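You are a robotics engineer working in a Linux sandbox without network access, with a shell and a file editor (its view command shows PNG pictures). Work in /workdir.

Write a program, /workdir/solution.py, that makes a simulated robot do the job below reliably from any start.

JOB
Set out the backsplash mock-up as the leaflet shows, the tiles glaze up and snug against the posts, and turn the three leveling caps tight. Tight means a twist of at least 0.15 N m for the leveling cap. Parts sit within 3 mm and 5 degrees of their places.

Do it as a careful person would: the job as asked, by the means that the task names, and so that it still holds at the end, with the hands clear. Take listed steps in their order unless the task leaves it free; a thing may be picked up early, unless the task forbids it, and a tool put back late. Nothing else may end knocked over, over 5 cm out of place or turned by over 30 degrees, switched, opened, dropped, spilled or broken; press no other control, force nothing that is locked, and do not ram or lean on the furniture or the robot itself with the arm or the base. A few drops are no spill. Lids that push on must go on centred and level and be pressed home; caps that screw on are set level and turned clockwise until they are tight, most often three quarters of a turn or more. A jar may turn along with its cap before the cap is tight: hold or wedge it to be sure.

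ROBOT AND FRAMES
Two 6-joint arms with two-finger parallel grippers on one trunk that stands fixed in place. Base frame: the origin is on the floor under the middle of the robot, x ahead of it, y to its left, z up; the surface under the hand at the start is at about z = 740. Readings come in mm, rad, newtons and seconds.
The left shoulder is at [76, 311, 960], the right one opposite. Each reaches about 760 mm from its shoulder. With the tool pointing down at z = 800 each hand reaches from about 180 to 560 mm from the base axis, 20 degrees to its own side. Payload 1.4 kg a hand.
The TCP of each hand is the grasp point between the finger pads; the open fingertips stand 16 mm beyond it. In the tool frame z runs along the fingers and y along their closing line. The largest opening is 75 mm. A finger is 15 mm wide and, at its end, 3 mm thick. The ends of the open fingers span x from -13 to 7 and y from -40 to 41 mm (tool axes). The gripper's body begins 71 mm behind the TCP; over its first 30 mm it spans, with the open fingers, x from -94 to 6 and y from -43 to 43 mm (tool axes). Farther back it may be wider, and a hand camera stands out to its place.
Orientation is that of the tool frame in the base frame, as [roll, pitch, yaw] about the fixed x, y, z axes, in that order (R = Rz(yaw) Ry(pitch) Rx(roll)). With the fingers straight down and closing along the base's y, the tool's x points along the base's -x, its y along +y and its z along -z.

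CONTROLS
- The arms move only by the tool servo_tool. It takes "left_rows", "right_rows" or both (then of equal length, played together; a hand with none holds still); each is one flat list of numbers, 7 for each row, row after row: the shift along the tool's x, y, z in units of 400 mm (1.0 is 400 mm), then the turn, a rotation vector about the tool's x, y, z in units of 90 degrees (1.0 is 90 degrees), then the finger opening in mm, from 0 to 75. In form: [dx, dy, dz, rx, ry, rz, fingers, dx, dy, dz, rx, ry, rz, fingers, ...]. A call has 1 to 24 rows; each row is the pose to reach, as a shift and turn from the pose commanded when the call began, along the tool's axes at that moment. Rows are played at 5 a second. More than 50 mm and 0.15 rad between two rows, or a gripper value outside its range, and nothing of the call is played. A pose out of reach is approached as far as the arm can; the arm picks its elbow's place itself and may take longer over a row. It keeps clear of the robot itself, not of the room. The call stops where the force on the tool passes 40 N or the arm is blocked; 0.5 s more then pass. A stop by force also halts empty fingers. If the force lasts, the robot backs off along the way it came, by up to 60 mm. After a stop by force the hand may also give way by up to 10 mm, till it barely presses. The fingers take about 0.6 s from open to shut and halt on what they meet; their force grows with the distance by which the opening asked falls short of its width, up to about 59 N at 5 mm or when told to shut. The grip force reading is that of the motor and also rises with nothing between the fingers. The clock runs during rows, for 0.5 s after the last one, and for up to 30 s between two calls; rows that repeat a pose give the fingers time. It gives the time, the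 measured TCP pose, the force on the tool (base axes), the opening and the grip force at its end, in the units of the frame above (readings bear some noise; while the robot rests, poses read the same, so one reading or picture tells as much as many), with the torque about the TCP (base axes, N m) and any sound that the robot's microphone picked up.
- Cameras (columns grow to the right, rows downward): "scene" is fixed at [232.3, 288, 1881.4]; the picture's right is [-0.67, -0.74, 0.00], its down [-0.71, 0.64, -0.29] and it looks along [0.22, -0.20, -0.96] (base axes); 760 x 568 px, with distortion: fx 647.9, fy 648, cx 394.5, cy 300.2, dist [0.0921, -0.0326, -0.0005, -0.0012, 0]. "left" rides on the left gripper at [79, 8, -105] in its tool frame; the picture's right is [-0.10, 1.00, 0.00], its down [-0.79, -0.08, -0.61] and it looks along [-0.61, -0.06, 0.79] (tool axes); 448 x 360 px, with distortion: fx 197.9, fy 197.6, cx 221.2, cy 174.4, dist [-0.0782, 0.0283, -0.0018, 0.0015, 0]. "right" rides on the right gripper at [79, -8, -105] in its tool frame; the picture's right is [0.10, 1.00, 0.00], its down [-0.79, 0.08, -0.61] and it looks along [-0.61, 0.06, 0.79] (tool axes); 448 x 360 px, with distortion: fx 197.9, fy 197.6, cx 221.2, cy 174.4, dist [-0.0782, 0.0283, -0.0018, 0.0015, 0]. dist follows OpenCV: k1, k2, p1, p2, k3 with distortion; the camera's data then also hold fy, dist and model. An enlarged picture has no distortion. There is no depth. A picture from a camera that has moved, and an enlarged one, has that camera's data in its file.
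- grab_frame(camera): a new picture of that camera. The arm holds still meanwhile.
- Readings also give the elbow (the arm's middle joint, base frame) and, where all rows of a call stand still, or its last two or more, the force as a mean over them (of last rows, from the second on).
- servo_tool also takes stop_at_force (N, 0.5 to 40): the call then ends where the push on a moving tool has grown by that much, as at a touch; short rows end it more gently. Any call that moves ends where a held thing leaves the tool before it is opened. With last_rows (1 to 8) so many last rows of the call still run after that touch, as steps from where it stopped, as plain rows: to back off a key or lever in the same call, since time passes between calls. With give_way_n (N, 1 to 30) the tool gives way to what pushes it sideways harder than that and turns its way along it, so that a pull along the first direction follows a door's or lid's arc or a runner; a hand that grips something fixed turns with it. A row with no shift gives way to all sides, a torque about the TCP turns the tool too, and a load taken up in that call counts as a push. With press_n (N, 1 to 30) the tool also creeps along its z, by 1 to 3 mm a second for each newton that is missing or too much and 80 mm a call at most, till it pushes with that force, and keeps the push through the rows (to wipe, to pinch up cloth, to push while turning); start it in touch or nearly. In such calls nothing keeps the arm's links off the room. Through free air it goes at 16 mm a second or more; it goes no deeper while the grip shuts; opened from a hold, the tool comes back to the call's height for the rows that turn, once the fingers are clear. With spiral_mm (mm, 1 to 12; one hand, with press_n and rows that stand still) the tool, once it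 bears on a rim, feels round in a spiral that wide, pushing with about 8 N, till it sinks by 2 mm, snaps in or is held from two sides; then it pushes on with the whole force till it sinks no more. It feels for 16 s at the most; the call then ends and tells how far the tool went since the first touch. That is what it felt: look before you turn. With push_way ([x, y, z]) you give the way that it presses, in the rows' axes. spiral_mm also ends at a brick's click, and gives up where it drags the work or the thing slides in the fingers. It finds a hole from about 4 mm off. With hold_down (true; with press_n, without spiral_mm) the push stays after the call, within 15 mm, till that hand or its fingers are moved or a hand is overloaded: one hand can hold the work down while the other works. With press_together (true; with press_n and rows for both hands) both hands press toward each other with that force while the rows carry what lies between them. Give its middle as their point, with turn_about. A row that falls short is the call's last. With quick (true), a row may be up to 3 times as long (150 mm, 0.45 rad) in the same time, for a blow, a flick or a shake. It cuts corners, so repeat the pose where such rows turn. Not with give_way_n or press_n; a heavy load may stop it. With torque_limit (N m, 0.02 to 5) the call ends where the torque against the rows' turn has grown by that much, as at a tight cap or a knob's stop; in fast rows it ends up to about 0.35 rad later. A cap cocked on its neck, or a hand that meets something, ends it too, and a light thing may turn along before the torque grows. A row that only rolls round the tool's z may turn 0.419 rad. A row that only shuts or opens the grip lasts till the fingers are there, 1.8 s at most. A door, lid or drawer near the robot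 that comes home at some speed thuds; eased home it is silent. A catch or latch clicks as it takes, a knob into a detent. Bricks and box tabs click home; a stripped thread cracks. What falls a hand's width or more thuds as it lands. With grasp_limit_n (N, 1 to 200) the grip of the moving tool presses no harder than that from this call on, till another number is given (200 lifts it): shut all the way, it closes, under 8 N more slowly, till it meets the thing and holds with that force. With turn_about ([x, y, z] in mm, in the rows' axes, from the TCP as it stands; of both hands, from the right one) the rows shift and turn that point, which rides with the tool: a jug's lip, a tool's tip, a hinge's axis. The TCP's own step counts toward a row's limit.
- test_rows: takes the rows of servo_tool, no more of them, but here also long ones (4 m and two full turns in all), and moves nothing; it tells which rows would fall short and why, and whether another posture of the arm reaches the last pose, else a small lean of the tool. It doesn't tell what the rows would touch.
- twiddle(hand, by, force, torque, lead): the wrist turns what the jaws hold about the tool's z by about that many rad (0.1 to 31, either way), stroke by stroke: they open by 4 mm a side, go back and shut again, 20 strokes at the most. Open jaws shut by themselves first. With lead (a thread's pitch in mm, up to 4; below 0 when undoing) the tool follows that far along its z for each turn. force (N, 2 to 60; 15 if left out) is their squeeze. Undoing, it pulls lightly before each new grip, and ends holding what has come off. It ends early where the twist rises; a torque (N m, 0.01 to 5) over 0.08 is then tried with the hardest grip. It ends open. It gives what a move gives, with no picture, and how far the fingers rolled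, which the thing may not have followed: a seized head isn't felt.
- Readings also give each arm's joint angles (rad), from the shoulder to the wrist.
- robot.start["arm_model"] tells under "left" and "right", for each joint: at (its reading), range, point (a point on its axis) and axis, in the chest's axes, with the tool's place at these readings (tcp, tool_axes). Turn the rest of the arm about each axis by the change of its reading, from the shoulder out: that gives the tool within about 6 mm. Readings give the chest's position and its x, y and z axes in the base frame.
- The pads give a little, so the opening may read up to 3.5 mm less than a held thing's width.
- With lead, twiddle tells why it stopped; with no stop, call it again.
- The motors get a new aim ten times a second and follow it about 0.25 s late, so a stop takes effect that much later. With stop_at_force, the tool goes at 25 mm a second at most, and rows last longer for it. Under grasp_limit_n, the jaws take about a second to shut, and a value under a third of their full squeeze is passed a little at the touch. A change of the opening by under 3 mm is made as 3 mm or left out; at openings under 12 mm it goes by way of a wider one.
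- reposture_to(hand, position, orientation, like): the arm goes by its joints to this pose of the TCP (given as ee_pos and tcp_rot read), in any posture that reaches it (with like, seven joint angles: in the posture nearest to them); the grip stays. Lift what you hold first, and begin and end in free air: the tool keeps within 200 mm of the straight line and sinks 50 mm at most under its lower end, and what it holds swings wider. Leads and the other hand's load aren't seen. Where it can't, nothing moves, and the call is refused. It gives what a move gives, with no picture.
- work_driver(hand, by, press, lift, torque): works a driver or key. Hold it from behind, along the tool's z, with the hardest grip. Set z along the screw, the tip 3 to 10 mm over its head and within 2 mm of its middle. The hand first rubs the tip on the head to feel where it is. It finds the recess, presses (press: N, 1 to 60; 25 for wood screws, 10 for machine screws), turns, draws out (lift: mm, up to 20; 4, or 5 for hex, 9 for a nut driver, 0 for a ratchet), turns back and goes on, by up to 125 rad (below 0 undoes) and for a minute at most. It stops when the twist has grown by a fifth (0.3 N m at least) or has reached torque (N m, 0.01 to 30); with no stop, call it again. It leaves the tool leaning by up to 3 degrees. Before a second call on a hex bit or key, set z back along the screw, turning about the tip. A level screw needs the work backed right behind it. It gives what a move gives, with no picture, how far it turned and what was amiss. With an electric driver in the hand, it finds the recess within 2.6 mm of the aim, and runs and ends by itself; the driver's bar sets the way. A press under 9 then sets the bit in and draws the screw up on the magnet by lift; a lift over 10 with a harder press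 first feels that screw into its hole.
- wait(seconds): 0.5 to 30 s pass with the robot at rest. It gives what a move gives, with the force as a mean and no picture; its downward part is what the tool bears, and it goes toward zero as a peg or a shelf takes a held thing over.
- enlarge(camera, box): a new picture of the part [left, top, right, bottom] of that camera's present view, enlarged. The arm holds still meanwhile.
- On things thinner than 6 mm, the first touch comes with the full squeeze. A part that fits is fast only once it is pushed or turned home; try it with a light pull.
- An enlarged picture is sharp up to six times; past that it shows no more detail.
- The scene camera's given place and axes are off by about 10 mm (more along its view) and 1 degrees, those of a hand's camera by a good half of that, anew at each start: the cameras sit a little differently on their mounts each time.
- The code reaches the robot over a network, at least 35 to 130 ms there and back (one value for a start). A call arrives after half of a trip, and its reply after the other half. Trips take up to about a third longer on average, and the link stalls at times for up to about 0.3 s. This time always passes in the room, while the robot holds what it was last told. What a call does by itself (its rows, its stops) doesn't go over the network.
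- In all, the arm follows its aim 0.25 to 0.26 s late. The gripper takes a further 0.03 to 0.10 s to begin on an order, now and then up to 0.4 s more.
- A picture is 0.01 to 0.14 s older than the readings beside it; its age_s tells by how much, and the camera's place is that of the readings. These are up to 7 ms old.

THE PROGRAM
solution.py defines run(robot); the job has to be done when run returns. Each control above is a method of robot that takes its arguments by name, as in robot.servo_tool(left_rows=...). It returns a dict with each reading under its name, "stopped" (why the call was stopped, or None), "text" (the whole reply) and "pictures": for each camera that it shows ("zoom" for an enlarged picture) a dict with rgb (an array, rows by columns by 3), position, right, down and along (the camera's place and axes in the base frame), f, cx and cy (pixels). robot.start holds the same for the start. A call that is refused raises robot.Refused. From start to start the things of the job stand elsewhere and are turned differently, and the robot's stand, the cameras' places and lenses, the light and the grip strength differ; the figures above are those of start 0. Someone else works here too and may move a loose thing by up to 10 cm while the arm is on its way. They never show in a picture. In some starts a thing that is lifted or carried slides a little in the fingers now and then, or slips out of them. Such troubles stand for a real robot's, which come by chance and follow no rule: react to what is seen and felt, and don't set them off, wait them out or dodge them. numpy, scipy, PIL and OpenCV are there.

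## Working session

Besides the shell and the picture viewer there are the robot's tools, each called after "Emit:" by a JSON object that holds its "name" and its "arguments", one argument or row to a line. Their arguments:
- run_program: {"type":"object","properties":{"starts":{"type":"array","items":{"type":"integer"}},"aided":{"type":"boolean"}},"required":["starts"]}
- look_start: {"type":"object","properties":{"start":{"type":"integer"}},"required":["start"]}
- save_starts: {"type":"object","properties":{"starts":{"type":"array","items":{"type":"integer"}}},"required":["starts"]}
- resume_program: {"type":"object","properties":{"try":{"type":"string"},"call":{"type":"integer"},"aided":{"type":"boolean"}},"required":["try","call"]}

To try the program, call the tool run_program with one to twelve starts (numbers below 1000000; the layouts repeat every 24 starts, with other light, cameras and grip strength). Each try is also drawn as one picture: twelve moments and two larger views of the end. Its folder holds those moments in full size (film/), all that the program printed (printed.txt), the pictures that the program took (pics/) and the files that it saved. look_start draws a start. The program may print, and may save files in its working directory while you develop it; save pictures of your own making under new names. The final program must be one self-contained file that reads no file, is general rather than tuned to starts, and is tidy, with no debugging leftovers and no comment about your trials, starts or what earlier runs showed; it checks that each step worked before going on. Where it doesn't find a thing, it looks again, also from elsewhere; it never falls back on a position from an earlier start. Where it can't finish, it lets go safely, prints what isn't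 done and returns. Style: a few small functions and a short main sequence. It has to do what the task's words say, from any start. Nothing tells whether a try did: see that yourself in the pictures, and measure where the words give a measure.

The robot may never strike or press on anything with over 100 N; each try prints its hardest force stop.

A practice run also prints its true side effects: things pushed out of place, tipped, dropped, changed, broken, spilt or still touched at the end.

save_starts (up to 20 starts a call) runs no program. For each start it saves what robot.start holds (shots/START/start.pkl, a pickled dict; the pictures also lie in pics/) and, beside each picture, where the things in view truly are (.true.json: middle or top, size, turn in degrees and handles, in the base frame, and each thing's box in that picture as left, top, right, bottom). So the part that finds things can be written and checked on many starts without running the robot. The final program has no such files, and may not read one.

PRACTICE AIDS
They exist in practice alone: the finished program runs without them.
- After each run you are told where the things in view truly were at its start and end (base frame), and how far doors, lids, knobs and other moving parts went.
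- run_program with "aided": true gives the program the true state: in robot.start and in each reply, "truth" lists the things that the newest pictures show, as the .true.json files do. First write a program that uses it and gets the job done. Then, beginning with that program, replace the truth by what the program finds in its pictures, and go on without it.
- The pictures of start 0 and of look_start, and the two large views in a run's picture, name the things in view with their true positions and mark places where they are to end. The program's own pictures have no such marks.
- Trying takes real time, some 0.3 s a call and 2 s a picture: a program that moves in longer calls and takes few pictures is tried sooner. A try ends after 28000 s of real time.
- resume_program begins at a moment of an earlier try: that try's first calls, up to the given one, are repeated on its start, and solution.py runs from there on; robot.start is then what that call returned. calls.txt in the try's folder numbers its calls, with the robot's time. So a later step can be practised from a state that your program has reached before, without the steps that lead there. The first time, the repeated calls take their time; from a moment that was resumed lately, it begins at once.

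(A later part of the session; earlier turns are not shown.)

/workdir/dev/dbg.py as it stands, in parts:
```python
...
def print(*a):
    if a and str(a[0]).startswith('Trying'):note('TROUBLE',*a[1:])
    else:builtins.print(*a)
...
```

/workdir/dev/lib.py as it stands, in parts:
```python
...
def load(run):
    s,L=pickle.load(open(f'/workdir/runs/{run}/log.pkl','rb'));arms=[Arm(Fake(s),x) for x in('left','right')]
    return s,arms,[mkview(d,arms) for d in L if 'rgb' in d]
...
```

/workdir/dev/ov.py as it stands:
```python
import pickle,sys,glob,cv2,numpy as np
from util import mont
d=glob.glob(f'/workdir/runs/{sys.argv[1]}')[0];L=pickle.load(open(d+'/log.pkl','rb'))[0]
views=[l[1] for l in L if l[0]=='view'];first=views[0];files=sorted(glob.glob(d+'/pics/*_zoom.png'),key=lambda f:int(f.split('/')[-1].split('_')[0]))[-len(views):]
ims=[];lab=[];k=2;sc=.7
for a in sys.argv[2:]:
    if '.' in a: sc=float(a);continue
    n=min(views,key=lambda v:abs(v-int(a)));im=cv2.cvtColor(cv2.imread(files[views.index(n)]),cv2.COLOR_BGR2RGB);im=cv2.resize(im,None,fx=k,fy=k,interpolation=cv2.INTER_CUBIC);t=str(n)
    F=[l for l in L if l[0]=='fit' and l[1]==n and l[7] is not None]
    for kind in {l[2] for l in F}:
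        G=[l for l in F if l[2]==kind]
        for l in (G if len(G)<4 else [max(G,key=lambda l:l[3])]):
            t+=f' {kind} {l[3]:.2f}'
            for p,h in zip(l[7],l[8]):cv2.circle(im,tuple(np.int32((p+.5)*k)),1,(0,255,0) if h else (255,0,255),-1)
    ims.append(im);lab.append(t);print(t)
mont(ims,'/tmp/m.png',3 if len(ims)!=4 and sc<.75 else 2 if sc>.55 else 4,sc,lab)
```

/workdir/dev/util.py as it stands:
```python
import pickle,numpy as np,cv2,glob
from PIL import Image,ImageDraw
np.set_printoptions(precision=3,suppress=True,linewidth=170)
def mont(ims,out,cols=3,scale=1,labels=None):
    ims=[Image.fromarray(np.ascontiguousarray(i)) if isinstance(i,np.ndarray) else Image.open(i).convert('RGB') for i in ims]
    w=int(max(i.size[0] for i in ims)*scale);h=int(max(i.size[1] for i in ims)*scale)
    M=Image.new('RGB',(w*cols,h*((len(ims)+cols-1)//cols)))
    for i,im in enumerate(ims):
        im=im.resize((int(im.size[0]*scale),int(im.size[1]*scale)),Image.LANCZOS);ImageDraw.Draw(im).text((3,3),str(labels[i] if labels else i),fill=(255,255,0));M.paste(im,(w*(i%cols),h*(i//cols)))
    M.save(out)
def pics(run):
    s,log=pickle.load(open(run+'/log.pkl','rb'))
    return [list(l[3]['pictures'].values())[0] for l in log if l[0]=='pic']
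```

```bash
cd /workdir/dev; cat lib.py traj.py jt.py; python3 traj.py 032_start4 95 137 | cut -c1-190; python3 ov.py 032_start4 113 114 115 116 130 131 .55
```

```text
import glob,pickle,json,sys
from util import mont
for _f in sorted(glob.glob('/workdir/dev/src/*.py')): exec(compile(open(_f).read(),_f,'exec'))
np.set_printoptions(precision=2,suppress=True,linewidth=190)
class Fake:
    def __init__(s,start): s.start=start
def mkview(d,arms):
    v=View.__new__(View);v.arm=arms[d['side']!='left'];v.q=d['q'];v.sense=d['sense'];v.width=d['width'];v.rgb=d['rgb'].astype(np.float32);v.f=d['f'];v.centre=d['centre'];v.tag=d['tag'];v.d=d;return v
def load(run):
    s,L=pickle.load(open(f'/workdir/runs/{run}/log.pkl','rb'));arms=[Arm(Fake(s),x) for x in('left','right')]
    return s,arms,[mkview(d,arms) for d in L if 'rgb' in d]
KIND={'tile mock-up board':'board','cream half tile':'half tile','teal subway tile':'teal tile','cream subway tile':'cream tile','joint spacer':'spacer','edge trim':'trim','leveling cap':'cap'}
def tpose(t): return shift(*t['centre'][:2],764 if 'board' in t['name'] else 740)@turn(Z,t['yaw']*DEG)
def truth(s): return [Thing(KIND[t['name']],tpose(t)) for t in {(t['name'],tuple(t['centre'])):t for t in s['truth']}.values()]
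def show(v,fits=(),k=2,gam=.8):
    im=cv2.resize(np.uint8(255*(v.rgb/255)**gam),None,fx=k,fy=k,interpolation=cv2.INTER_CUBIC)
    for f in fits:
        if not hasattr(f,'points'):continue
        for p,h in zip(v.pixels(carry(f.seen,f.points)),f.hits): cv2.circle(im,tuple(np.int32((p+.5)*k)),0 if k<2 else 1,(0,255,0) if h else (255,0,255),-1)
    return im
def replay(run):
    d=glob.glob(f'/workdir/runs/{run}')[0];L,CK=pickle.load(open(d+'/log.pkl','rb'));s=pickle.load(open('/workdir/shots/0/start.pkl','rb'))
    vs=[l for l in L if l[0]=='view'];files=sorted(glob.glob(d+'/pics/*_zoom.png'),key=lambda f:int(f.split('/')[-1].split('_')[0]))[-len(vs):]
    def get(n):
        i=[l[1] for l in vs].index(n);x=vs[i][2];a=Arm(Fake(s),x['side']);a.errors=x['errors'];a.q,a.sense,a.width=x['q'],x['sense'],x['width']
        v=mkview(dict(x,rgb=cv2.cvtColor(cv2.imread(files[i]),cv2.COLOR_BGR2RGB),tag=n),[a,a]);v.n=n;return v
    return L,CK,get
def st(p): return to_step(p)*[1,1,1,1/DEG,1/DEG,1/DEG]
def from_ck(run,name):
    ALL=FAR_ROW+NEAR_ROW+SPACERS+[TRIM]+CAPS
    n,d=pickle.load(open(f'/workdir/runs/{run}/log.pkl','rb'))[1][name];b=Bench(Fake(pickle.load(open('/workdir/shots/0/start.pkl','rb'))));b.top=Solid(d['top'])
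    for k,p,c,s,m in d['things']:
        t=Thing(k,p,None if c is None else [Solid(c)]);t.slot=None if s is None else ALL[s];t.measured=m;b.things.append(t)
    b.board=b.things[0]
    for a,x in zip(b.arms,d['arms']):vars(a).update(x)
    return b
from lib import *
d=glob.glob(f'/workdir/runs/{sys.argv[1]}')[0];L,CK=pickle.load(open(d+'/log.pkl','rb'));a0,a1=map(int,sys.argv[2:4])
s=pickle.load(open('/workdir/shots/0/start.pkl','rb'));arms=[Arm(Fake(s),x) for x in('left','right')];B=shift(z=740);side=0
A={l[1]:l for l in L if l[0]=='aim'}
for l in L:
    if l[0]=='call' and l[1] in A:side=int(A[l[1]][2]=='right')
    if l[0]=='view':side=int(l[2]['side']=='right');arms[side].errors=l[2]['errors']
    if l[0]=='fit' and l[2]=='board' and l[3]>.78:B=l[6]
    if a0<=l[1]<=a1:
        if l[0]=='call':
            a=arms[side];a.read(l[4]);T=inv(B)@a.true_pose(a.q);r=l[4]
            print(l[1],l[3] or '',round(r['time']),a.side[0],'tcp',T[:3,3].round(1),'z',T[:3,2],'e',((A[l[1]][3]-A[l[1]][4])/DEG).round(1) if l[1] in A else '','F',(B[:3,:3].T@r[a.side+'_contact_force']).round(1),'w',a.width,'q',a.q,(r['stopped'] or '')[:70])
        if l[0]=='fit':print('   fit',l[2],round(l[3],2),(to_step(inv(l[5])@l[6])*[1,1,1,57,57,57]).round(1),(inv(B)@l[6])[:3,3].round(1))
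        if l[0]=='note':print('  ',l[2][:150])
from lib import *
d=glob.glob(f'/workdir/runs/{sys.argv[1]}')[0];L,CK=pickle.load(open(d+'/log.pkl','rb'));a0,a1=map(int,sys.argv[2:4]);last=None
for l in L:
    if a0<=l[1]<=a1:
        if l[0]=='aim':
            if last is not None:print(l[1],'daim',(l[3]-last[3])/DEG,'dq',(l[4]-last[4])/DEG,'e',(l[3]-l[4])/DEG)
            last=l
        if l[0]=='note':print('  ',l[2][:150])
95  185 r tcp [-55.7  31.1  61.4] z [-0.13  0.23 -0.96] e [-0.  -0.5  0.1 -0.   0.1 -0.1] F [ 1.  -1.9 -0.7] w 75.0 q [ 0.45  1.03 -0.69  0.97 -0.02  0.02] 
   fit board 0.95 [ 0.1 -0.4 -0.2 -0.2  0.   0.1] [ 0. -0.  0.]
   fit teal tile 0.95 [ 0.6  0.1  0.2 -0.  -0.  -0.2] [-51.8  26.5   0.2]
   [97 t185] inspect teal tile [-52.  27.] [ 0.2 -0.3  0.2 -0.2] true-me [-0.2  1.  -0.2  0.2  0. ]
   [97 t185] checkpoint 0
98  190 r tcp [-364.6 -210.1   38.8] z [-0.7  -0.06 -0.71] e [ 0.   0.3 -0.6  0.2 -0.1  0.2] F [ 4.9 -2.9  0.3] w 69.0 q [ 1.08  1.   -0.39  0.24  0.34 -0.36] 
   fit teal tile 0.98 [-2.4  0.2  0.4  0.1 -0.5 -0.1] [-371.  -208.9  -24.3]
100  193 r tcp [-360.6 -208.1    3.1] z [-0.7  -0.05 -0.72] e [ 0.1 -0.5 -0.3  0.3  0.2  0. ] F [ 0.7 -1.4 -0.4] w 69.0 q [ 1.08  1.06 -0.36  0.16  0.33 -0.36] 
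101  195 r tcp [-363.  -208.3   -7.7] z [-0.7  -0.06 -0.71] e [ 0.  -0.4  0.6 -0.6 -0.  -0.2] F [ 3.3 -2.2 -0.9] w 69.0 q [ 1.08  1.09 -0.37  0.14  0.34 -0.35] 
102  196 r tcp [-363.5 -209.1   -8.5] z [-0.7  -0.06 -0.71] e [-0.1 -0.4  0.1  0.2 -0.   0. ] F [ 0.6 -0.2  0. ] w 69.0 q [ 1.08  1.09 -0.36  0.12  0.34 -0.36] 
103  198 r tcp [-363.5 -209.4   -8.4] z [-0.7  -0.06 -0.71] e [-0.1 -0.4  0.3 -0.  -0.   0. ] F [ 1.4 -0.6 -0.5] w 69.0 q [ 1.08  1.09 -0.36  0.13  0.34 -0.36] 
104  199 r tcp [-363.4 -209.2   -8.3] z [-0.7  -0.06 -0.71] e [-0.  -0.4  0.3 -0.1 -0.1  0.2] F [ 3.9 -2.  -0.3] w 49.0 q [ 1.08  1.09 -0.36  0.13  0.34 -0.36] 
105  201 r tcp [-361.5 -208.6    9.3] z [-0.7  -0.06 -0.71] e [ 0.1 -0.8 -0.3 -0.3  0.3  0.1] F [ 2.  -0.9 -0.7] w 49.0 q [ 1.08  1.05 -0.37  0.18  0.34 -0.36] 
   [105 t201] pick teal tile r c 0.67 lean 45  w 49.00 [-1.7  0.  -1.7  0.  -0.2  0. ]
106  207 r tcp [-240.4  -93.7   85.2] z [-0.21  0.21 -0.95] e  F [-3.4  2.  -0.6] w 49.0 q [ 0.84  1.16 -1.04  1.15 -0.04  0.53] 
107  212 r tcp [-172.6  -85.2   48. ] z [ 0.08  0.13 -0.99] e  F [ 1.4 -2.   2.5] w 49.0 q [ 0.76  1.28 -1.13  1.41 -0.16  0.84] 
108  217 r tcp [-125.3  -47.1   45.7] z [ 0.25  0.15 -0.96] e  F [-5.8  1.8  0.9] w 49.0 q [ 0.67  1.3  -1.16  1.5  -0.3   1.2 ] 
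109  223 r tcp [-115.5  -13.2   45.5] z [ 0.27  0.17 -0.95] e  F [-4.7 -7.1  3. ] w 49.0 q [ 0.62  1.31 -1.18  1.5  -0.33  1.57] 
110  228 r tcp [-41.1  63.9  38.6] z [ 0.45  0.25 -0.86] e  F [-2.8 -5.7  1.9] w 49.0 q [ 0.49  1.34 -1.19  1.46 -0.55  1.99] 
111  232 r tcp [-40.3  65.2  33.2] z [ 0.48  0.26 -0.84] e [-4.9  4.3  4.1  0.9 -8.1 -0.9] F [-7.5 -9.5 13.2] w 49.0 q [ 0.5   1.37 -1.22  1.48 -0.59  2.03] 
112 {'seconds': 1.2} 234 r tcp [-40.2  65.3  33.3] z [ 0.48  0.26 -0.84] e  F [-8.8 -9.4 12.2] w 49.0 q [ 0.5   1.37 -1.23  1.48 -0.59  2.03] 
   fit teal tile 0.43 [ 0.6  0.8  0.4 -0.1 -0.8  0.7] [-35.9  70.6  16.4]
   fit teal tile 0.53 [ 1.7  2.2  1.7  1.7  0.1 -0.6] [-34.7  71.9  17.7]
   [113 t234] held False [ 0.  0.  0.  0. -0.  0.]
115  240 r tcp [-42.   64.5  30.7] z [ 0.5   0.28 -0.82] e  F [-11.   -5.4  13.3] w 49.0 q [ 0.52  1.37 -1.19  1.46 -0.62  2.05] 
116  243 r tcp [-41.8  67.   20.2] z [ 0.51  0.28 -0.82] e [-5.7  2.9  6.4  1.5 -5.8 -0.7] F [-10.2  -8.3  11.2] w 49.0 q [ 0.51  1.44 -1.29  1.49 -0.63  2.05] 
117 {'seconds': 1.2} 245 r tcp [-41.6  67.1  20.2] z [ 0.51  0.28 -0.82] e  F [-10.2  -8.3  11. ] w 49.0 q [ 0.51  1.43 -1.29  1.49 -0.63  2.05] 
118  250 r tcp [-43.4  66.5  20.1] z [ 0.5   0.28 -0.82] e  F [-8.6 -4.2 12.8] w 49.0 q [ 0.52  1.43 -1.28  1.49 -0.62  2.05] 
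119  254 r tcp [-41.7  67.7  20.5] z [ 0.5   0.28 -0.82] e [-5.6  5.2  1.8  4.2 -6.  -0.6] F [-12.9  -5.5  11.2] w 49.0 q [ 0.51  1.4  -1.21  1.45 -0.62  2.05] 
120 {'seconds': 1.2} 255 r tcp [-41.6  67.7  20.4] z [ 0.5   0.28 -0.82] e  F [-13.2  -5.6  11.6] w 49.0 q [ 0.51  1.4  -1.21  1.45 -0.62  2.05] 
121  261 r tcp [-43.3  66.7  20.6] z [ 0.5   0.28 -0.82] e  F [-8.7 -4.6 10.6] w 49.0 q [ 0.52  1.41 -1.24  1.46 -0.62  2.05] 
122  264 r tcp [-41.8  67.9  20.5] z [ 0.5   0.28 -0.82] e [-5.6  4.5  3.1  3.5 -6.1 -0.8] F [-12.7  -6.3  11.6] w 49.0 q [ 0.51  1.41 -1.23  1.46 -0.62  2.05] 
123 {'seconds': 1.2} 266 r tcp [-41.9  67.8  20.3] z [ 0.5   0.28 -0.82] e  F [-12.   -6.8  11.9] w 49.0 q [ 0.51  1.41 -1.23  1.46 -0.62  2.05] 
124  272 r tcp [-38.7  46.5  42.4] z [ 0.49  0.23 -0.84] e  F [ 0.3 -2.5 -1.7] w 49.0 q [ 0.51  1.33 -1.18  1.52 -0.57  1.93] 
125  277 r tcp [-52.8  17.   52.6] z [ 0.33  0.14 -0.93] e  F [ 0.4 -2.1 -1.6] w 49.0 q [ 0.49  1.29 -1.17  1.52 -0.37  1.46] 
126  282 r tcp [-53.4 -46.3  97.9] z [-0.08  0.05 -1.  ] e  F [-5.9  9.6 -0.8] w 49.0 q [ 0.47  0.86 -0.5   1.15  0.04  0.49] 
127  288 r tcp [ -29.1 -166.1   13.7] z [-0.68 -0.18 -0.71] e  F [-0.8  0.3  0.5] w 49.0 q [ 0.43  0.46  0.67  0.22  0.74 -1.21] 
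128  289 r tcp [ -30.2 -165.6   14.2] z [-0.68 -0.17 -0.71] e [-0.2 -0.3 -0.4 -0.1  0.6 -0. ] F [ 0.5  0.  -1.1] w 49.0 q [ 0.43  0.46  0.67  0.22  0.74 -1.21] 
129 {'seconds': 1.2} 290 r tcp [ -30.2 -165.6   14.2] z [-0.68 -0.17 -0.71] e  F [ 0.4 -0.5 -1.2] w 49.0 q [ 0.43  0.46  0.67  0.21  0.74 -1.21] 
130  293 r tcp [ -32.6 -163.1   -3.2] z [-0.69 -0.17 -0.7 ] e [-0.1  1.4 -0.1 -1.2 -0.  -0.5] F [ 2.1 -1.5  5.5] w 49.0 q [ 0.43  0.53  0.68  0.13  0.75 -1.2 ] 
131  294 r tcp [ -32.7 -163.1   -2.9] z [-0.69 -0.17 -0.7 ] e [-0.  -0.   0.1 -0.5  0.6  0. ] F [-0.2  1.1 -0.3] w 49.0 q [ 0.43  0.53  0.68  0.13  0.75 -1.2 ] 
132  295 r tcp [ -32.6 -163.1   -2.9] z [-0.69 -0.17 -0.7 ] e [-0.  -0.   0.1 -0.5  0.6  0. ] F [ 0.8  0.5 -0.3] w 60.0 q [ 0.43  0.53  0.68  0.13  0.75 -1.2 ] 
133  297 r tcp [ -32.6 -162.6   27.6] z [-0.69 -0.17 -0.7 ] e [ 0.   0.   0.1 -0.2  0.   0.1] F [0.2 0.3 0.6] w 60.0 q [ 0.43  0.43  0.66  0.25  0.75 -1.21] 
134  299 l tcp [-586.3 -331.6  265.2] z [-0.17  0.16 -0.97] e [-0.2 -0.2 -0.1 -0.1 -0.   0. ] F [-1.  -0.1 -0.3] w 75.0 q [ 0.9  -0.2   0.23  1.3   0.   -0.  ] 
135  304 l tcp [-586.3 -331.5  265.3] z [-0.17  0.16 -0.97] e  F [-0.5 -0.2 -1.1] w 75.0 q [ 0.9  -0.2   0.23  1.3   0.   -0.  ] 
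136  306 r tcp [ 369.4 -263.1  263.9] z [ 0.18  0.19 -0.97] e [-0.2  0.3 -0.1 -0.   0.1 -0.4] F [-2.9 -1.5 -2.2] w 60.0 q [-0.9  -0.21  0.23  1.3  -0.    0.01] 
113 teal tile 0.43 teal tile 0.53
114
114
114
114
114
```

```bash
cd /workdir/dev; cat > tl.py <<'E'
import pickle,sys,glob
L=pickle.load(open(glob.glob(f'/workdir/runs/{sys.argv[1]}')[0]+'/log.pkl','rb'))[0];a,b=map(int,sys.argv[2:4]);last=None
for l in L:
    if l[0]=='truth' and a<=l[1]<=b:
        x=[(t['centre'],t['yaw'],t['tilt']) for t in l[2] if sys.argv[4] in t['name']]
        if x!=last:print(l[1],x)
        last=x
E
python3 tl.py 032_start4 90 137 board; python3 traj.py 032_start2 433 501 | cut -c1-200 | grep -v "fit spacer 0\.[0-5]" | head -90
```

```text
96 [([489.0, -131.0, 769.0], -94.0, 0)]
113 [([553.0, -153.0, 769.0], -112.0, 0)]
   fit teal tile 0.91 [ 0.   0.1 -0.1 -0.1  0.  -0.1] [103.8 -26.7  -0.1]
   [433 t798] inspect teal tile [105. -27.] [-1.   0.1 -0.1  1.1] true-me [ 0.2 -0.3  0.1 -0.1  0. ]
   [433 t798] checkpoint 6
434  802 r tcp [354.  233.7  48.8] z [ 0.21  0.71 -0.67] e [-0.2 -0.1  0.4 -0.4  0.5  0.2] F [ 0.3  2.3 -0.1] w 75.0 q [-0.27  1.15 -0.67  0.2  -0.02  0.05] 
   fit spacer 0.95 [ 2.5 -1.3  1.   0.6  0.7 30.9] [362.7 266.2 -22. ]
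   fit spacer 0.95 [ 1.5 -2.3  1.   0.8  0.4  1.1] [362.7 266.2 -21.9]
   fit spacer 0.95 [  0.2  -2.8   1.    0.9   0.2 -28.6] [362.7 266.2 -21.9]
   [435 t802] examine spacer False [ 251.5 -291.8] vs exp [ 0. -0. -0.]
436  810 r tcp [363.1 256.9  48.5] z [-0.13  0.8  -0.58] e [-0.2 -0.9  1.  -0.7  0.3  0.1] F [ 1.1  4.6 -1.3] w 32.4 q [-0.35  1.31 -0.93  0.25  0.4  -0.26] 
437 {'seconds': 1.2} 811 r tcp [362.8 257.1  48.5] z [-0.13  0.8  -0.58] e  F [ 1.9  3.  -0.8] w 32.4 q [-0.35  1.31 -0.93  0.25  0.4  -0.26] 
   fit spacer 0.93 [ 0.2  0.8  1.6  1.   0.7 -0.3] [363.6 266.5 -21.3]
439  814 r tcp [363.7 257.6  24. ] z [-0.13  0.81 -0.58] e [-0.1 -0.9  1.6 -1.2 -0.1 -0.2] F [-0.5 -1.7  0.4] w 32.4 q [-0.35  1.35 -0.92  0.2   0.4  -0.25] 
440 {'seconds': 1.2} 816 r tcp [363.8 257.7  24. ] z [-0.13  0.81 -0.58] e  F [-1.4 -3.1  0.9] w 32.4 q [-0.35  1.35 -0.92  0.19  0.4  -0.25] 
441  818 r tcp [365.3 257.6   8.2] z [-0.12  0.81 -0.58] e [-0.1 -0.8  1.5 -1.1  0.2  0.1] F [-1.2 -3.7 -0.1] w 32.4 q [-0.35  1.38 -0.92  0.16  0.4  -0.26] 
442 {'seconds': 1.2} 820 r tcp [365.2 257.7   8.1] z [-0.12  0.81 -0.58] e  F [-0.7 -2.3 -0.5] w 32.4 q [-0.35  1.38 -0.91  0.16  0.4  -0.26] 
443  821 r tcp [364.  254.8   2.9] z [-0.13  0.8  -0.58] e [-0.  -0.7  0.3 -0.5  0.   0.1] F [-0.7 -1.  -0.8] w 32.4 q [-0.35  1.38 -0.9   0.15  0.4  -0.26] 
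444 {'seconds': 1.2} 823 r tcp [364.  254.8   3. ] z [-0.13  0.8  -0.58] e  F [-1.  -2.1 -0.4] w 32.4 q [-0.35  1.38 -0.9   0.15  0.4  -0.26] 
445  824 r tcp [361.2 252.8  -4.8] z [-0.13  0.8  -0.59] e [-0.2 -0.9 -0.9  0.4  0.1 -0. ] F [ 2.4  4.3 -0.8] w 32.4 q [-0.35  1.38 -0.88  0.13  0.4  -0.26] 
446 {'seconds': 1.2} 826 r tcp [362.1 252.8  -4.5] z [-0.13  0.8  -0.59] e  F [ 2.4  7.2 -2.5] w 32.4 q [-0.35  1.39 -0.88  0.14  0.4  -0.26] 
447  827 r tcp [362.  252.7  -4.4] z [-0.13  0.8  -0.59] e [-0.1 -0.9 -0.8  0.3  0.   0. ] F [ 0.9  2.2 -0.3] w 18.9 q [-0.35  1.38 -0.88  0.14  0.4  -0.26] 
448  829 r tcp [360.4 249.1  15.5] z [-0.13  0.79 -0.6 ] e [-0.   0.2 -1.1  0.1 -0.1  0. ] F [-2.  -6.8 -0.8] w 18.9 q [-0.35  1.33 -0.85  0.18  0.4  -0.26] 
449 {'seconds': 1.2} 831 r tcp [360.9 250.1  16.5] z [-0.13  0.79 -0.6 ] e  F [-2.8 -6.2  0.1] w 18.9 q [-0.35  1.33 -0.86  0.18  0.4  -0.26] 
   [449 t831] pick spacer r c 5.62 lean 55  w 18.90 [-14.5  -0.   -5.3  -0.   -1.2   0. ]
450  837 r tcp [296.2 211.8  50.1] z [-0.28  0.54 -0.79] e  F [ -3.1 -10.3  -0. ] w 18.9 q [-0.25  1.32 -1.12  0.8   0.41 -0.72] 
451  839 r tcp [276.4 172.8   6.9] z [-0.34  0.36 -0.87] e [0. 0. 0. 0. 0. 0.] F [-2.  -5.7  0.7] w 18.9 q [-0.23  1.39 -1.16  0.99  0.41 -0.85] stopped in row 11 (right hand): the force on the tool p
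452 {'seconds': 1.2} 841 r tcp [275.9 173.1   7.3] z [-0.34  0.36 -0.87] e  F [ 0.2  2.5 -0.1] w 18.9 q [-0.23  1.4  -1.17  0.99  0.41 -0.85] 
453  847 r tcp [249.4 116.7  26.9] z [-0.4   0.14 -0.91] e  F [-1.1 -7.8 -0.7] w 18.9 q [-0.2   1.3  -1.08  1.24  0.42 -0.96] 
454  852 r tcp [214.2 120.7  49.2] z [-0.41  0.06 -0.91] e  F [-0.8 -5.8 -3.1] w 18.9 q [-0.12  1.27 -1.11  1.35  0.42 -1.34] 
455  858 r tcp [174.3 130.1  22. ] z [-0.42 -0.02 -0.91] e  F [ 0.5  5.2 -1.4] w 18.9 q [-0.05  1.34 -1.13  1.36  0.43 -1.7 ] 
456  863 r tcp [113.8 135.6  15. ] z [-0.42 -0.08 -0.91] e  F [ 0.8 -7.9 -1.5] w 18.6 q [ 0.06  1.34 -1.1   1.35  0.43 -2.01] 
457  868 r tcp [ 62.2 131.4  -6. ] z [-0.42 -0.12 -0.9 ] e  F [ 2.1  5.3 14. ] w 18.6 q [ 0.15  1.4  -1.15  1.33  0.45 -2.03] 
458  869 r tcp [ 62.4 130.7  -4.9] z [-0.42 -0.12 -0.9 ] e [ 1.1  7.6 -1.5  9.9 -0.6  1.1] F [ 1.9 -1.4  9.8] w 18.6 q [ 0.15  1.39 -1.12  1.32  0.45 -2.03] 
459 {'seconds': 1.2} 871 r tcp [ 62.6 130.2  -5.4] z [-0.42 -0.12 -0.9 ] e  F [ 2.  -5.1 10.3] w 18.6 q [ 0.15  1.39 -1.13  1.32  0.45 -2.03] 
   fit spacer 0.74 [-3.4 -1.8  2.5 -1.7 -1.1 -0.4] [ 57.2 126.8 -26. ]
   [460 t871] held True [-3.4 -1.8  2.5 -1.7 -1.1 -0.4]
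   fit board 0.57 [-2.1 -0.1  1.  -0.  -0.  -0.1] [-2.1 -0.1  1. ]
   fit teal tile 0.31 [ 0.8  0.3 -0.1 -0.  -0.  -0.3] [104.6 -26.4  -0.2]
   fit cream tile 0.35 [-1.  -0.  -0.   0.  -0.  -0.1] [ -0.2 -27.1  -0.5]
   [462 t871] find_joint [48.8 53.8]
463  877 r tcp [ 61.3 130.3  -8.9] z [-0.49 -0.12 -0.86] e  F [-0.1  4.8  6.7] w 18.6 q [ 0.13  1.42 -1.16  1.34  0.52 -2.03] 
464  880 r tcp [ 60.9 142.3  -3.4] z [-0.54 -0.08 -0.84] e [0. 0. 0. 0. 0. 0.] F [ 0.8 -9.   0.2] w 18.9 q [ 0.11  1.4  -1.13  1.27  0.57 -2.04] stopped in row 10 (right hand): the force on the tool p
465 {'seconds': 1.2} 882 r tcp [ 61.  141.1  -2.7] z [-0.54 -0.08 -0.84] e  F [-0.  -8.2  1. ] w 18.9 q [ 0.11  1.41 -1.15  1.29  0.57 -2.04] 
466  887 r tcp [ 61.4 129.9  -7. ] z [-0.56 -0.12 -0.82] e  F [  0.8 -12.3   7.5] w 18.9 q [ 0.1   1.42 -1.14  1.33  0.6  -2.03] 
467  893 r tcp [ 60.2 126.6  -7.8] z [-0.53 -0.14 -0.84] e  F [ 2.2 -5.2 11.4] w 18.9 q [ 0.12  1.42 -1.15  1.34  0.57 -2.03] 
468  898 r tcp [ 57.2 123.8  -8.6] z [-0.48 -0.15 -0.87] e  F [ 3.1 -6.1 14.2] w 18.6 q [ 0.14  1.41 -1.14  1.34  0.51 -2.04] 
469  900 r tcp [ 56.5 128.1 -11.3] z [-0.46 -0.13 -0.88] e [ 1.1  7.   0.2  9.9 -2.7 -0.9] F [ 0.4  4.9 11.7] w 18.9 q [ 0.15  1.43 -1.18  1.35  0.49 -2.02] 
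470 {'seconds': 1.2} 902 r tcp [ 56.2 129.5  -9. ] z [-0.46 -0.13 -0.88] e  F [ 0.5  5.3 12.6] w 18.9 q [ 0.15  1.42 -1.16  1.34  0.49 -2.04] 
471  905 r tcp [ 55.6 136.3  -3.1] z [-0.49 -0.1  -0.87] e [0. 0. 0. 0. 0. 0.] F [  1.8 -23.4   0.2] w 18.9 q [ 0.14  1.39 -1.11  1.28  0.52 -2.03] stopped in row 9 (right hand): the force on the tool
472 {'seconds': 1.2} 906 r tcp [ 55.9 135.   -2.8] z [-0.49 -0.1  -0.87] e  F [  3.1 -25.2   0.3] w 18.9 q [ 0.14  1.38 -1.11  1.29  0.52 -2.03] 
   fit board 0.66 [-3.   0.9 -1.2  0.   0.4  0.1] [-3.   0.9 -1.2]
   fit board 0.51 [ 4.1 -9.3 14.7  1.5  1.7  0.9] [ 4.1 -9.3 14.7]
474  911 r tcp [ 57.3 135.2  -1.2] z [-0.49 -0.1  -0.87] e [0. 0. 0. 0. 0. 0.] F [  1.7 -14.3  -0.2] w 18.6 q [ 0.14  1.39 -1.14  1.3   0.52 -2.  ] stopped in row 16 (right hand): the force on the too
475 {'seconds': 1.2} 913 r tcp [ 57.4 135.6   1.9] z [-0.49 -0.1  -0.87] e  F [ 0. -4. -0.] w 18.6 q [ 0.14  1.38 -1.13  1.3   0.52 -2.  ] 
476  918 r tcp [ 61.  152.1  66.8] z [-0.5   0.   -0.87] e  F [ -0.2 -18.   -3.1] w 18.6 q [ 0.13  1.27 -1.14  1.32  0.51 -1.96] 
477  924 r tcp [100.5 125.6  38.3] z [-0.45 -0.04 -0.89] e  F [-0.5  6.8 -2.5] w 18.6 q [ 0.08  1.31 -1.15  1.36  0.47 -1.57] 
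478  930 r tcp [131.  111.1  27.4] z [-0.41 -0.03 -0.91] e  F [-1.1  6.6 -2.7] w 18.6 q [ 0.04  1.33 -1.13  1.35  0.42 -1.19] 
479  935 r tcp [151.8 112.7  18. ] z [-0.38  0.03 -0.92] e [0. 0. 0. 0. 0. 0.] F [-0.3  0.1 -0.7] w 18.6 q [-0.01  1.36 -1.15  1.29  0.38 -0.85] stopped in row 23 (right hand): the force on the tool p
480 {'seconds': 1.2} 936 r tcp [151.5 105.   16.7] z [-0.38 -0.   -0.93] e  F [ 0.1 10.   0.1] w 18.9 q [-0.    1.36 -1.14  1.31  0.38 -0.85] 
481  942 r tcp [153.4 112.8  48.1] z [-0.38  0.05 -0.92] e  F [ -1.  -12.5  -7.4] w 18.6 q [-0.01  1.29 -1.15  1.33  0.38 -0.85] 
482  948 r tcp [167.5 106.6  55.8] z [-0.34  0.07 -0.94] e  F [-0.3 -0.6 -1.7] w 18.6 q [-0.04  1.29 -1.16  1.33  0.34 -0.55] 
483  953 r tcp [183.6  99.8  56.7] z [-0.3   0.08 -0.95] e  F [ -2.8 -12.5  -1.7] w 18.6 q [-0.09  1.28 -1.14  1.32  0.3  -0.22] 
484  958 r tcp [192.4  86.   43.5] z [-0.26  0.02 -0.96] e  F [-0.9  7.5 -4.4] w 18.6 q [-0.12  1.32 -1.14  1.35  0.26  0.11] 
485  964 r tcp [207.1 104.3  72.9] z [-0.21  0.11 -0.97] e  F [-1.3 -7.6 -4.3] w 18.6 q [-0.16  1.27 -1.17  1.34  0.22  0.44] 
486  969 r tcp [216.4  73.2  93.8] z [-0.19 -0.01 -0.98] e  F [ 2.2 10.7 -2. ] w 18.6 q [-0.21  1.15 -1.    1.42  0.18  0.8 ] 
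487  975 r tcp [237.5  47.4  91.1] z [-0.18 -0.15 -0.97] e  F [-0.9 -1.7 -2.8] w 18.6 q [-0.27  1.06 -0.8   1.46  0.12  1.31] 
488  980 r tcp [282.2  -8.5  63.7] z [-0.17 -0.38 -0.91] e  F [ 3.8  9.5 -1.2] w 18.6 q [-0.37  0.97 -0.51  1.49  0.01  2.02] 
489  984 r tcp [ 296.2 -126.5   11.4] z [-0.26 -0.67 -0.7 ] e [ 0.4  1.1 -0.7 -0.6  0.7 -0.2] F [ 1.8  3.9 -2.2] w 18.6 q [-0.49  1.02 -0.2   1.5  -0.1   2.01] 
490 {'seconds': 1.2} 986 r tcp [ 296.1 -126.6   11.3] z [-0.26 -0.67 -0.7 ] e  F [-0.4  1.2 -1.6] w 18.6 q [-0.49  1.02 -0.2   1.5  -0.11  2.01] 
491  992 r tcp [ 291.8 -146.5   11. ] z [-0.25 -0.71 -0.66] e  F [-3.  -5.   1.3] w 18.6 q [-0.49  1.01 -0.13  1.5  -0.14  2.04] 
492  997 r tcp [ 293.7 -139.4    7.6] z [-0.24 -0.7  -0.67] e  F [-0.4 -0.7  0.6] w 18.6 q [-0.49  1.03 -0.16  1.5  -0.13  2.04] 
493  1002 r tcp [ 289.6 -139.4   -1.9] z [-0.27 -0.71 -0.65] e  F [-3.  -5.8  2.5] w 18.9 q [-0.49  1.07 -0.18  1.5  -0.11  2.04] 
494  1005 r tcp [ 290.5 -139.7   -1.7] z [-0.27 -0.71 -0.65] e [ 0.4  2.6 -2.6  1.1  1.1  0.1] F [-3.1 -5.9  1.2] w 18.9 q [-0.49  1.07 -0.18  1.5  -0.11  2.04] 
495  1006 r tcp [ 289.  -145.4    1.5] z [-0.27 -0.72 -0.64] e [ 0.1  1.  -1.6  0.1  0.3 -0. ] F [-0.7 -0.4 -0.8] w 18.6 q [-0.49  1.05 -0.15  1.5  -0.12  2.04] 
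496  1007 r tcp [ 289.3 -145.7    1.8] z [-0.27 -0.72 -0.64] e [ 0.2  0.9 -1.6 -0.   0.4  0.3] F [-1.6 -1.  -1.5] w 29.4 q [-0.5   1.05 -0.15  1.5  -0.12  2.03] 
497  1009 r tcp [ 292.2 -143.4   27.9] z [-0.25 -0.68 -0.69] e [ 0.2  2.  -2.5  1.   0.3  0.1] F [-0.3 -0.1 -1.7] w 29.7 q [-0.5   0.94 -0.11  1.5  -0.12  2.03] 
498  1011 l tcp [-596.1 -266.2  263.4] z [-0.17  0.13 -0.98] e [ 0.2 -0.6  0.7 -0.2 -0.2  0. ] F [-0.1 -0.3 -1. ] w 60.0 q [ 0.9  -0.19  0.22  1.3   0.    0.  ] 
499  1016 l tcp [-596.1 -266.2  263.5] z [-0.18  0.13 -0.98] e  F [-0.5 -0.4  0.4] w 60.0 q [ 0.9  -0.19  0.22  1.3   0.   -0.  ] 
500  1017 r tcp [ 349.2 -267.   271.7] z [ 0.14  0.12 -0.98] e [-0.1 -0.6  3.  -2.8  0.9  0.2] F [-0.7  1.3 -0.3] w 29.7 q [-0.9  -0.19  0.18  1.35 -0.01 -0.  ] 
```

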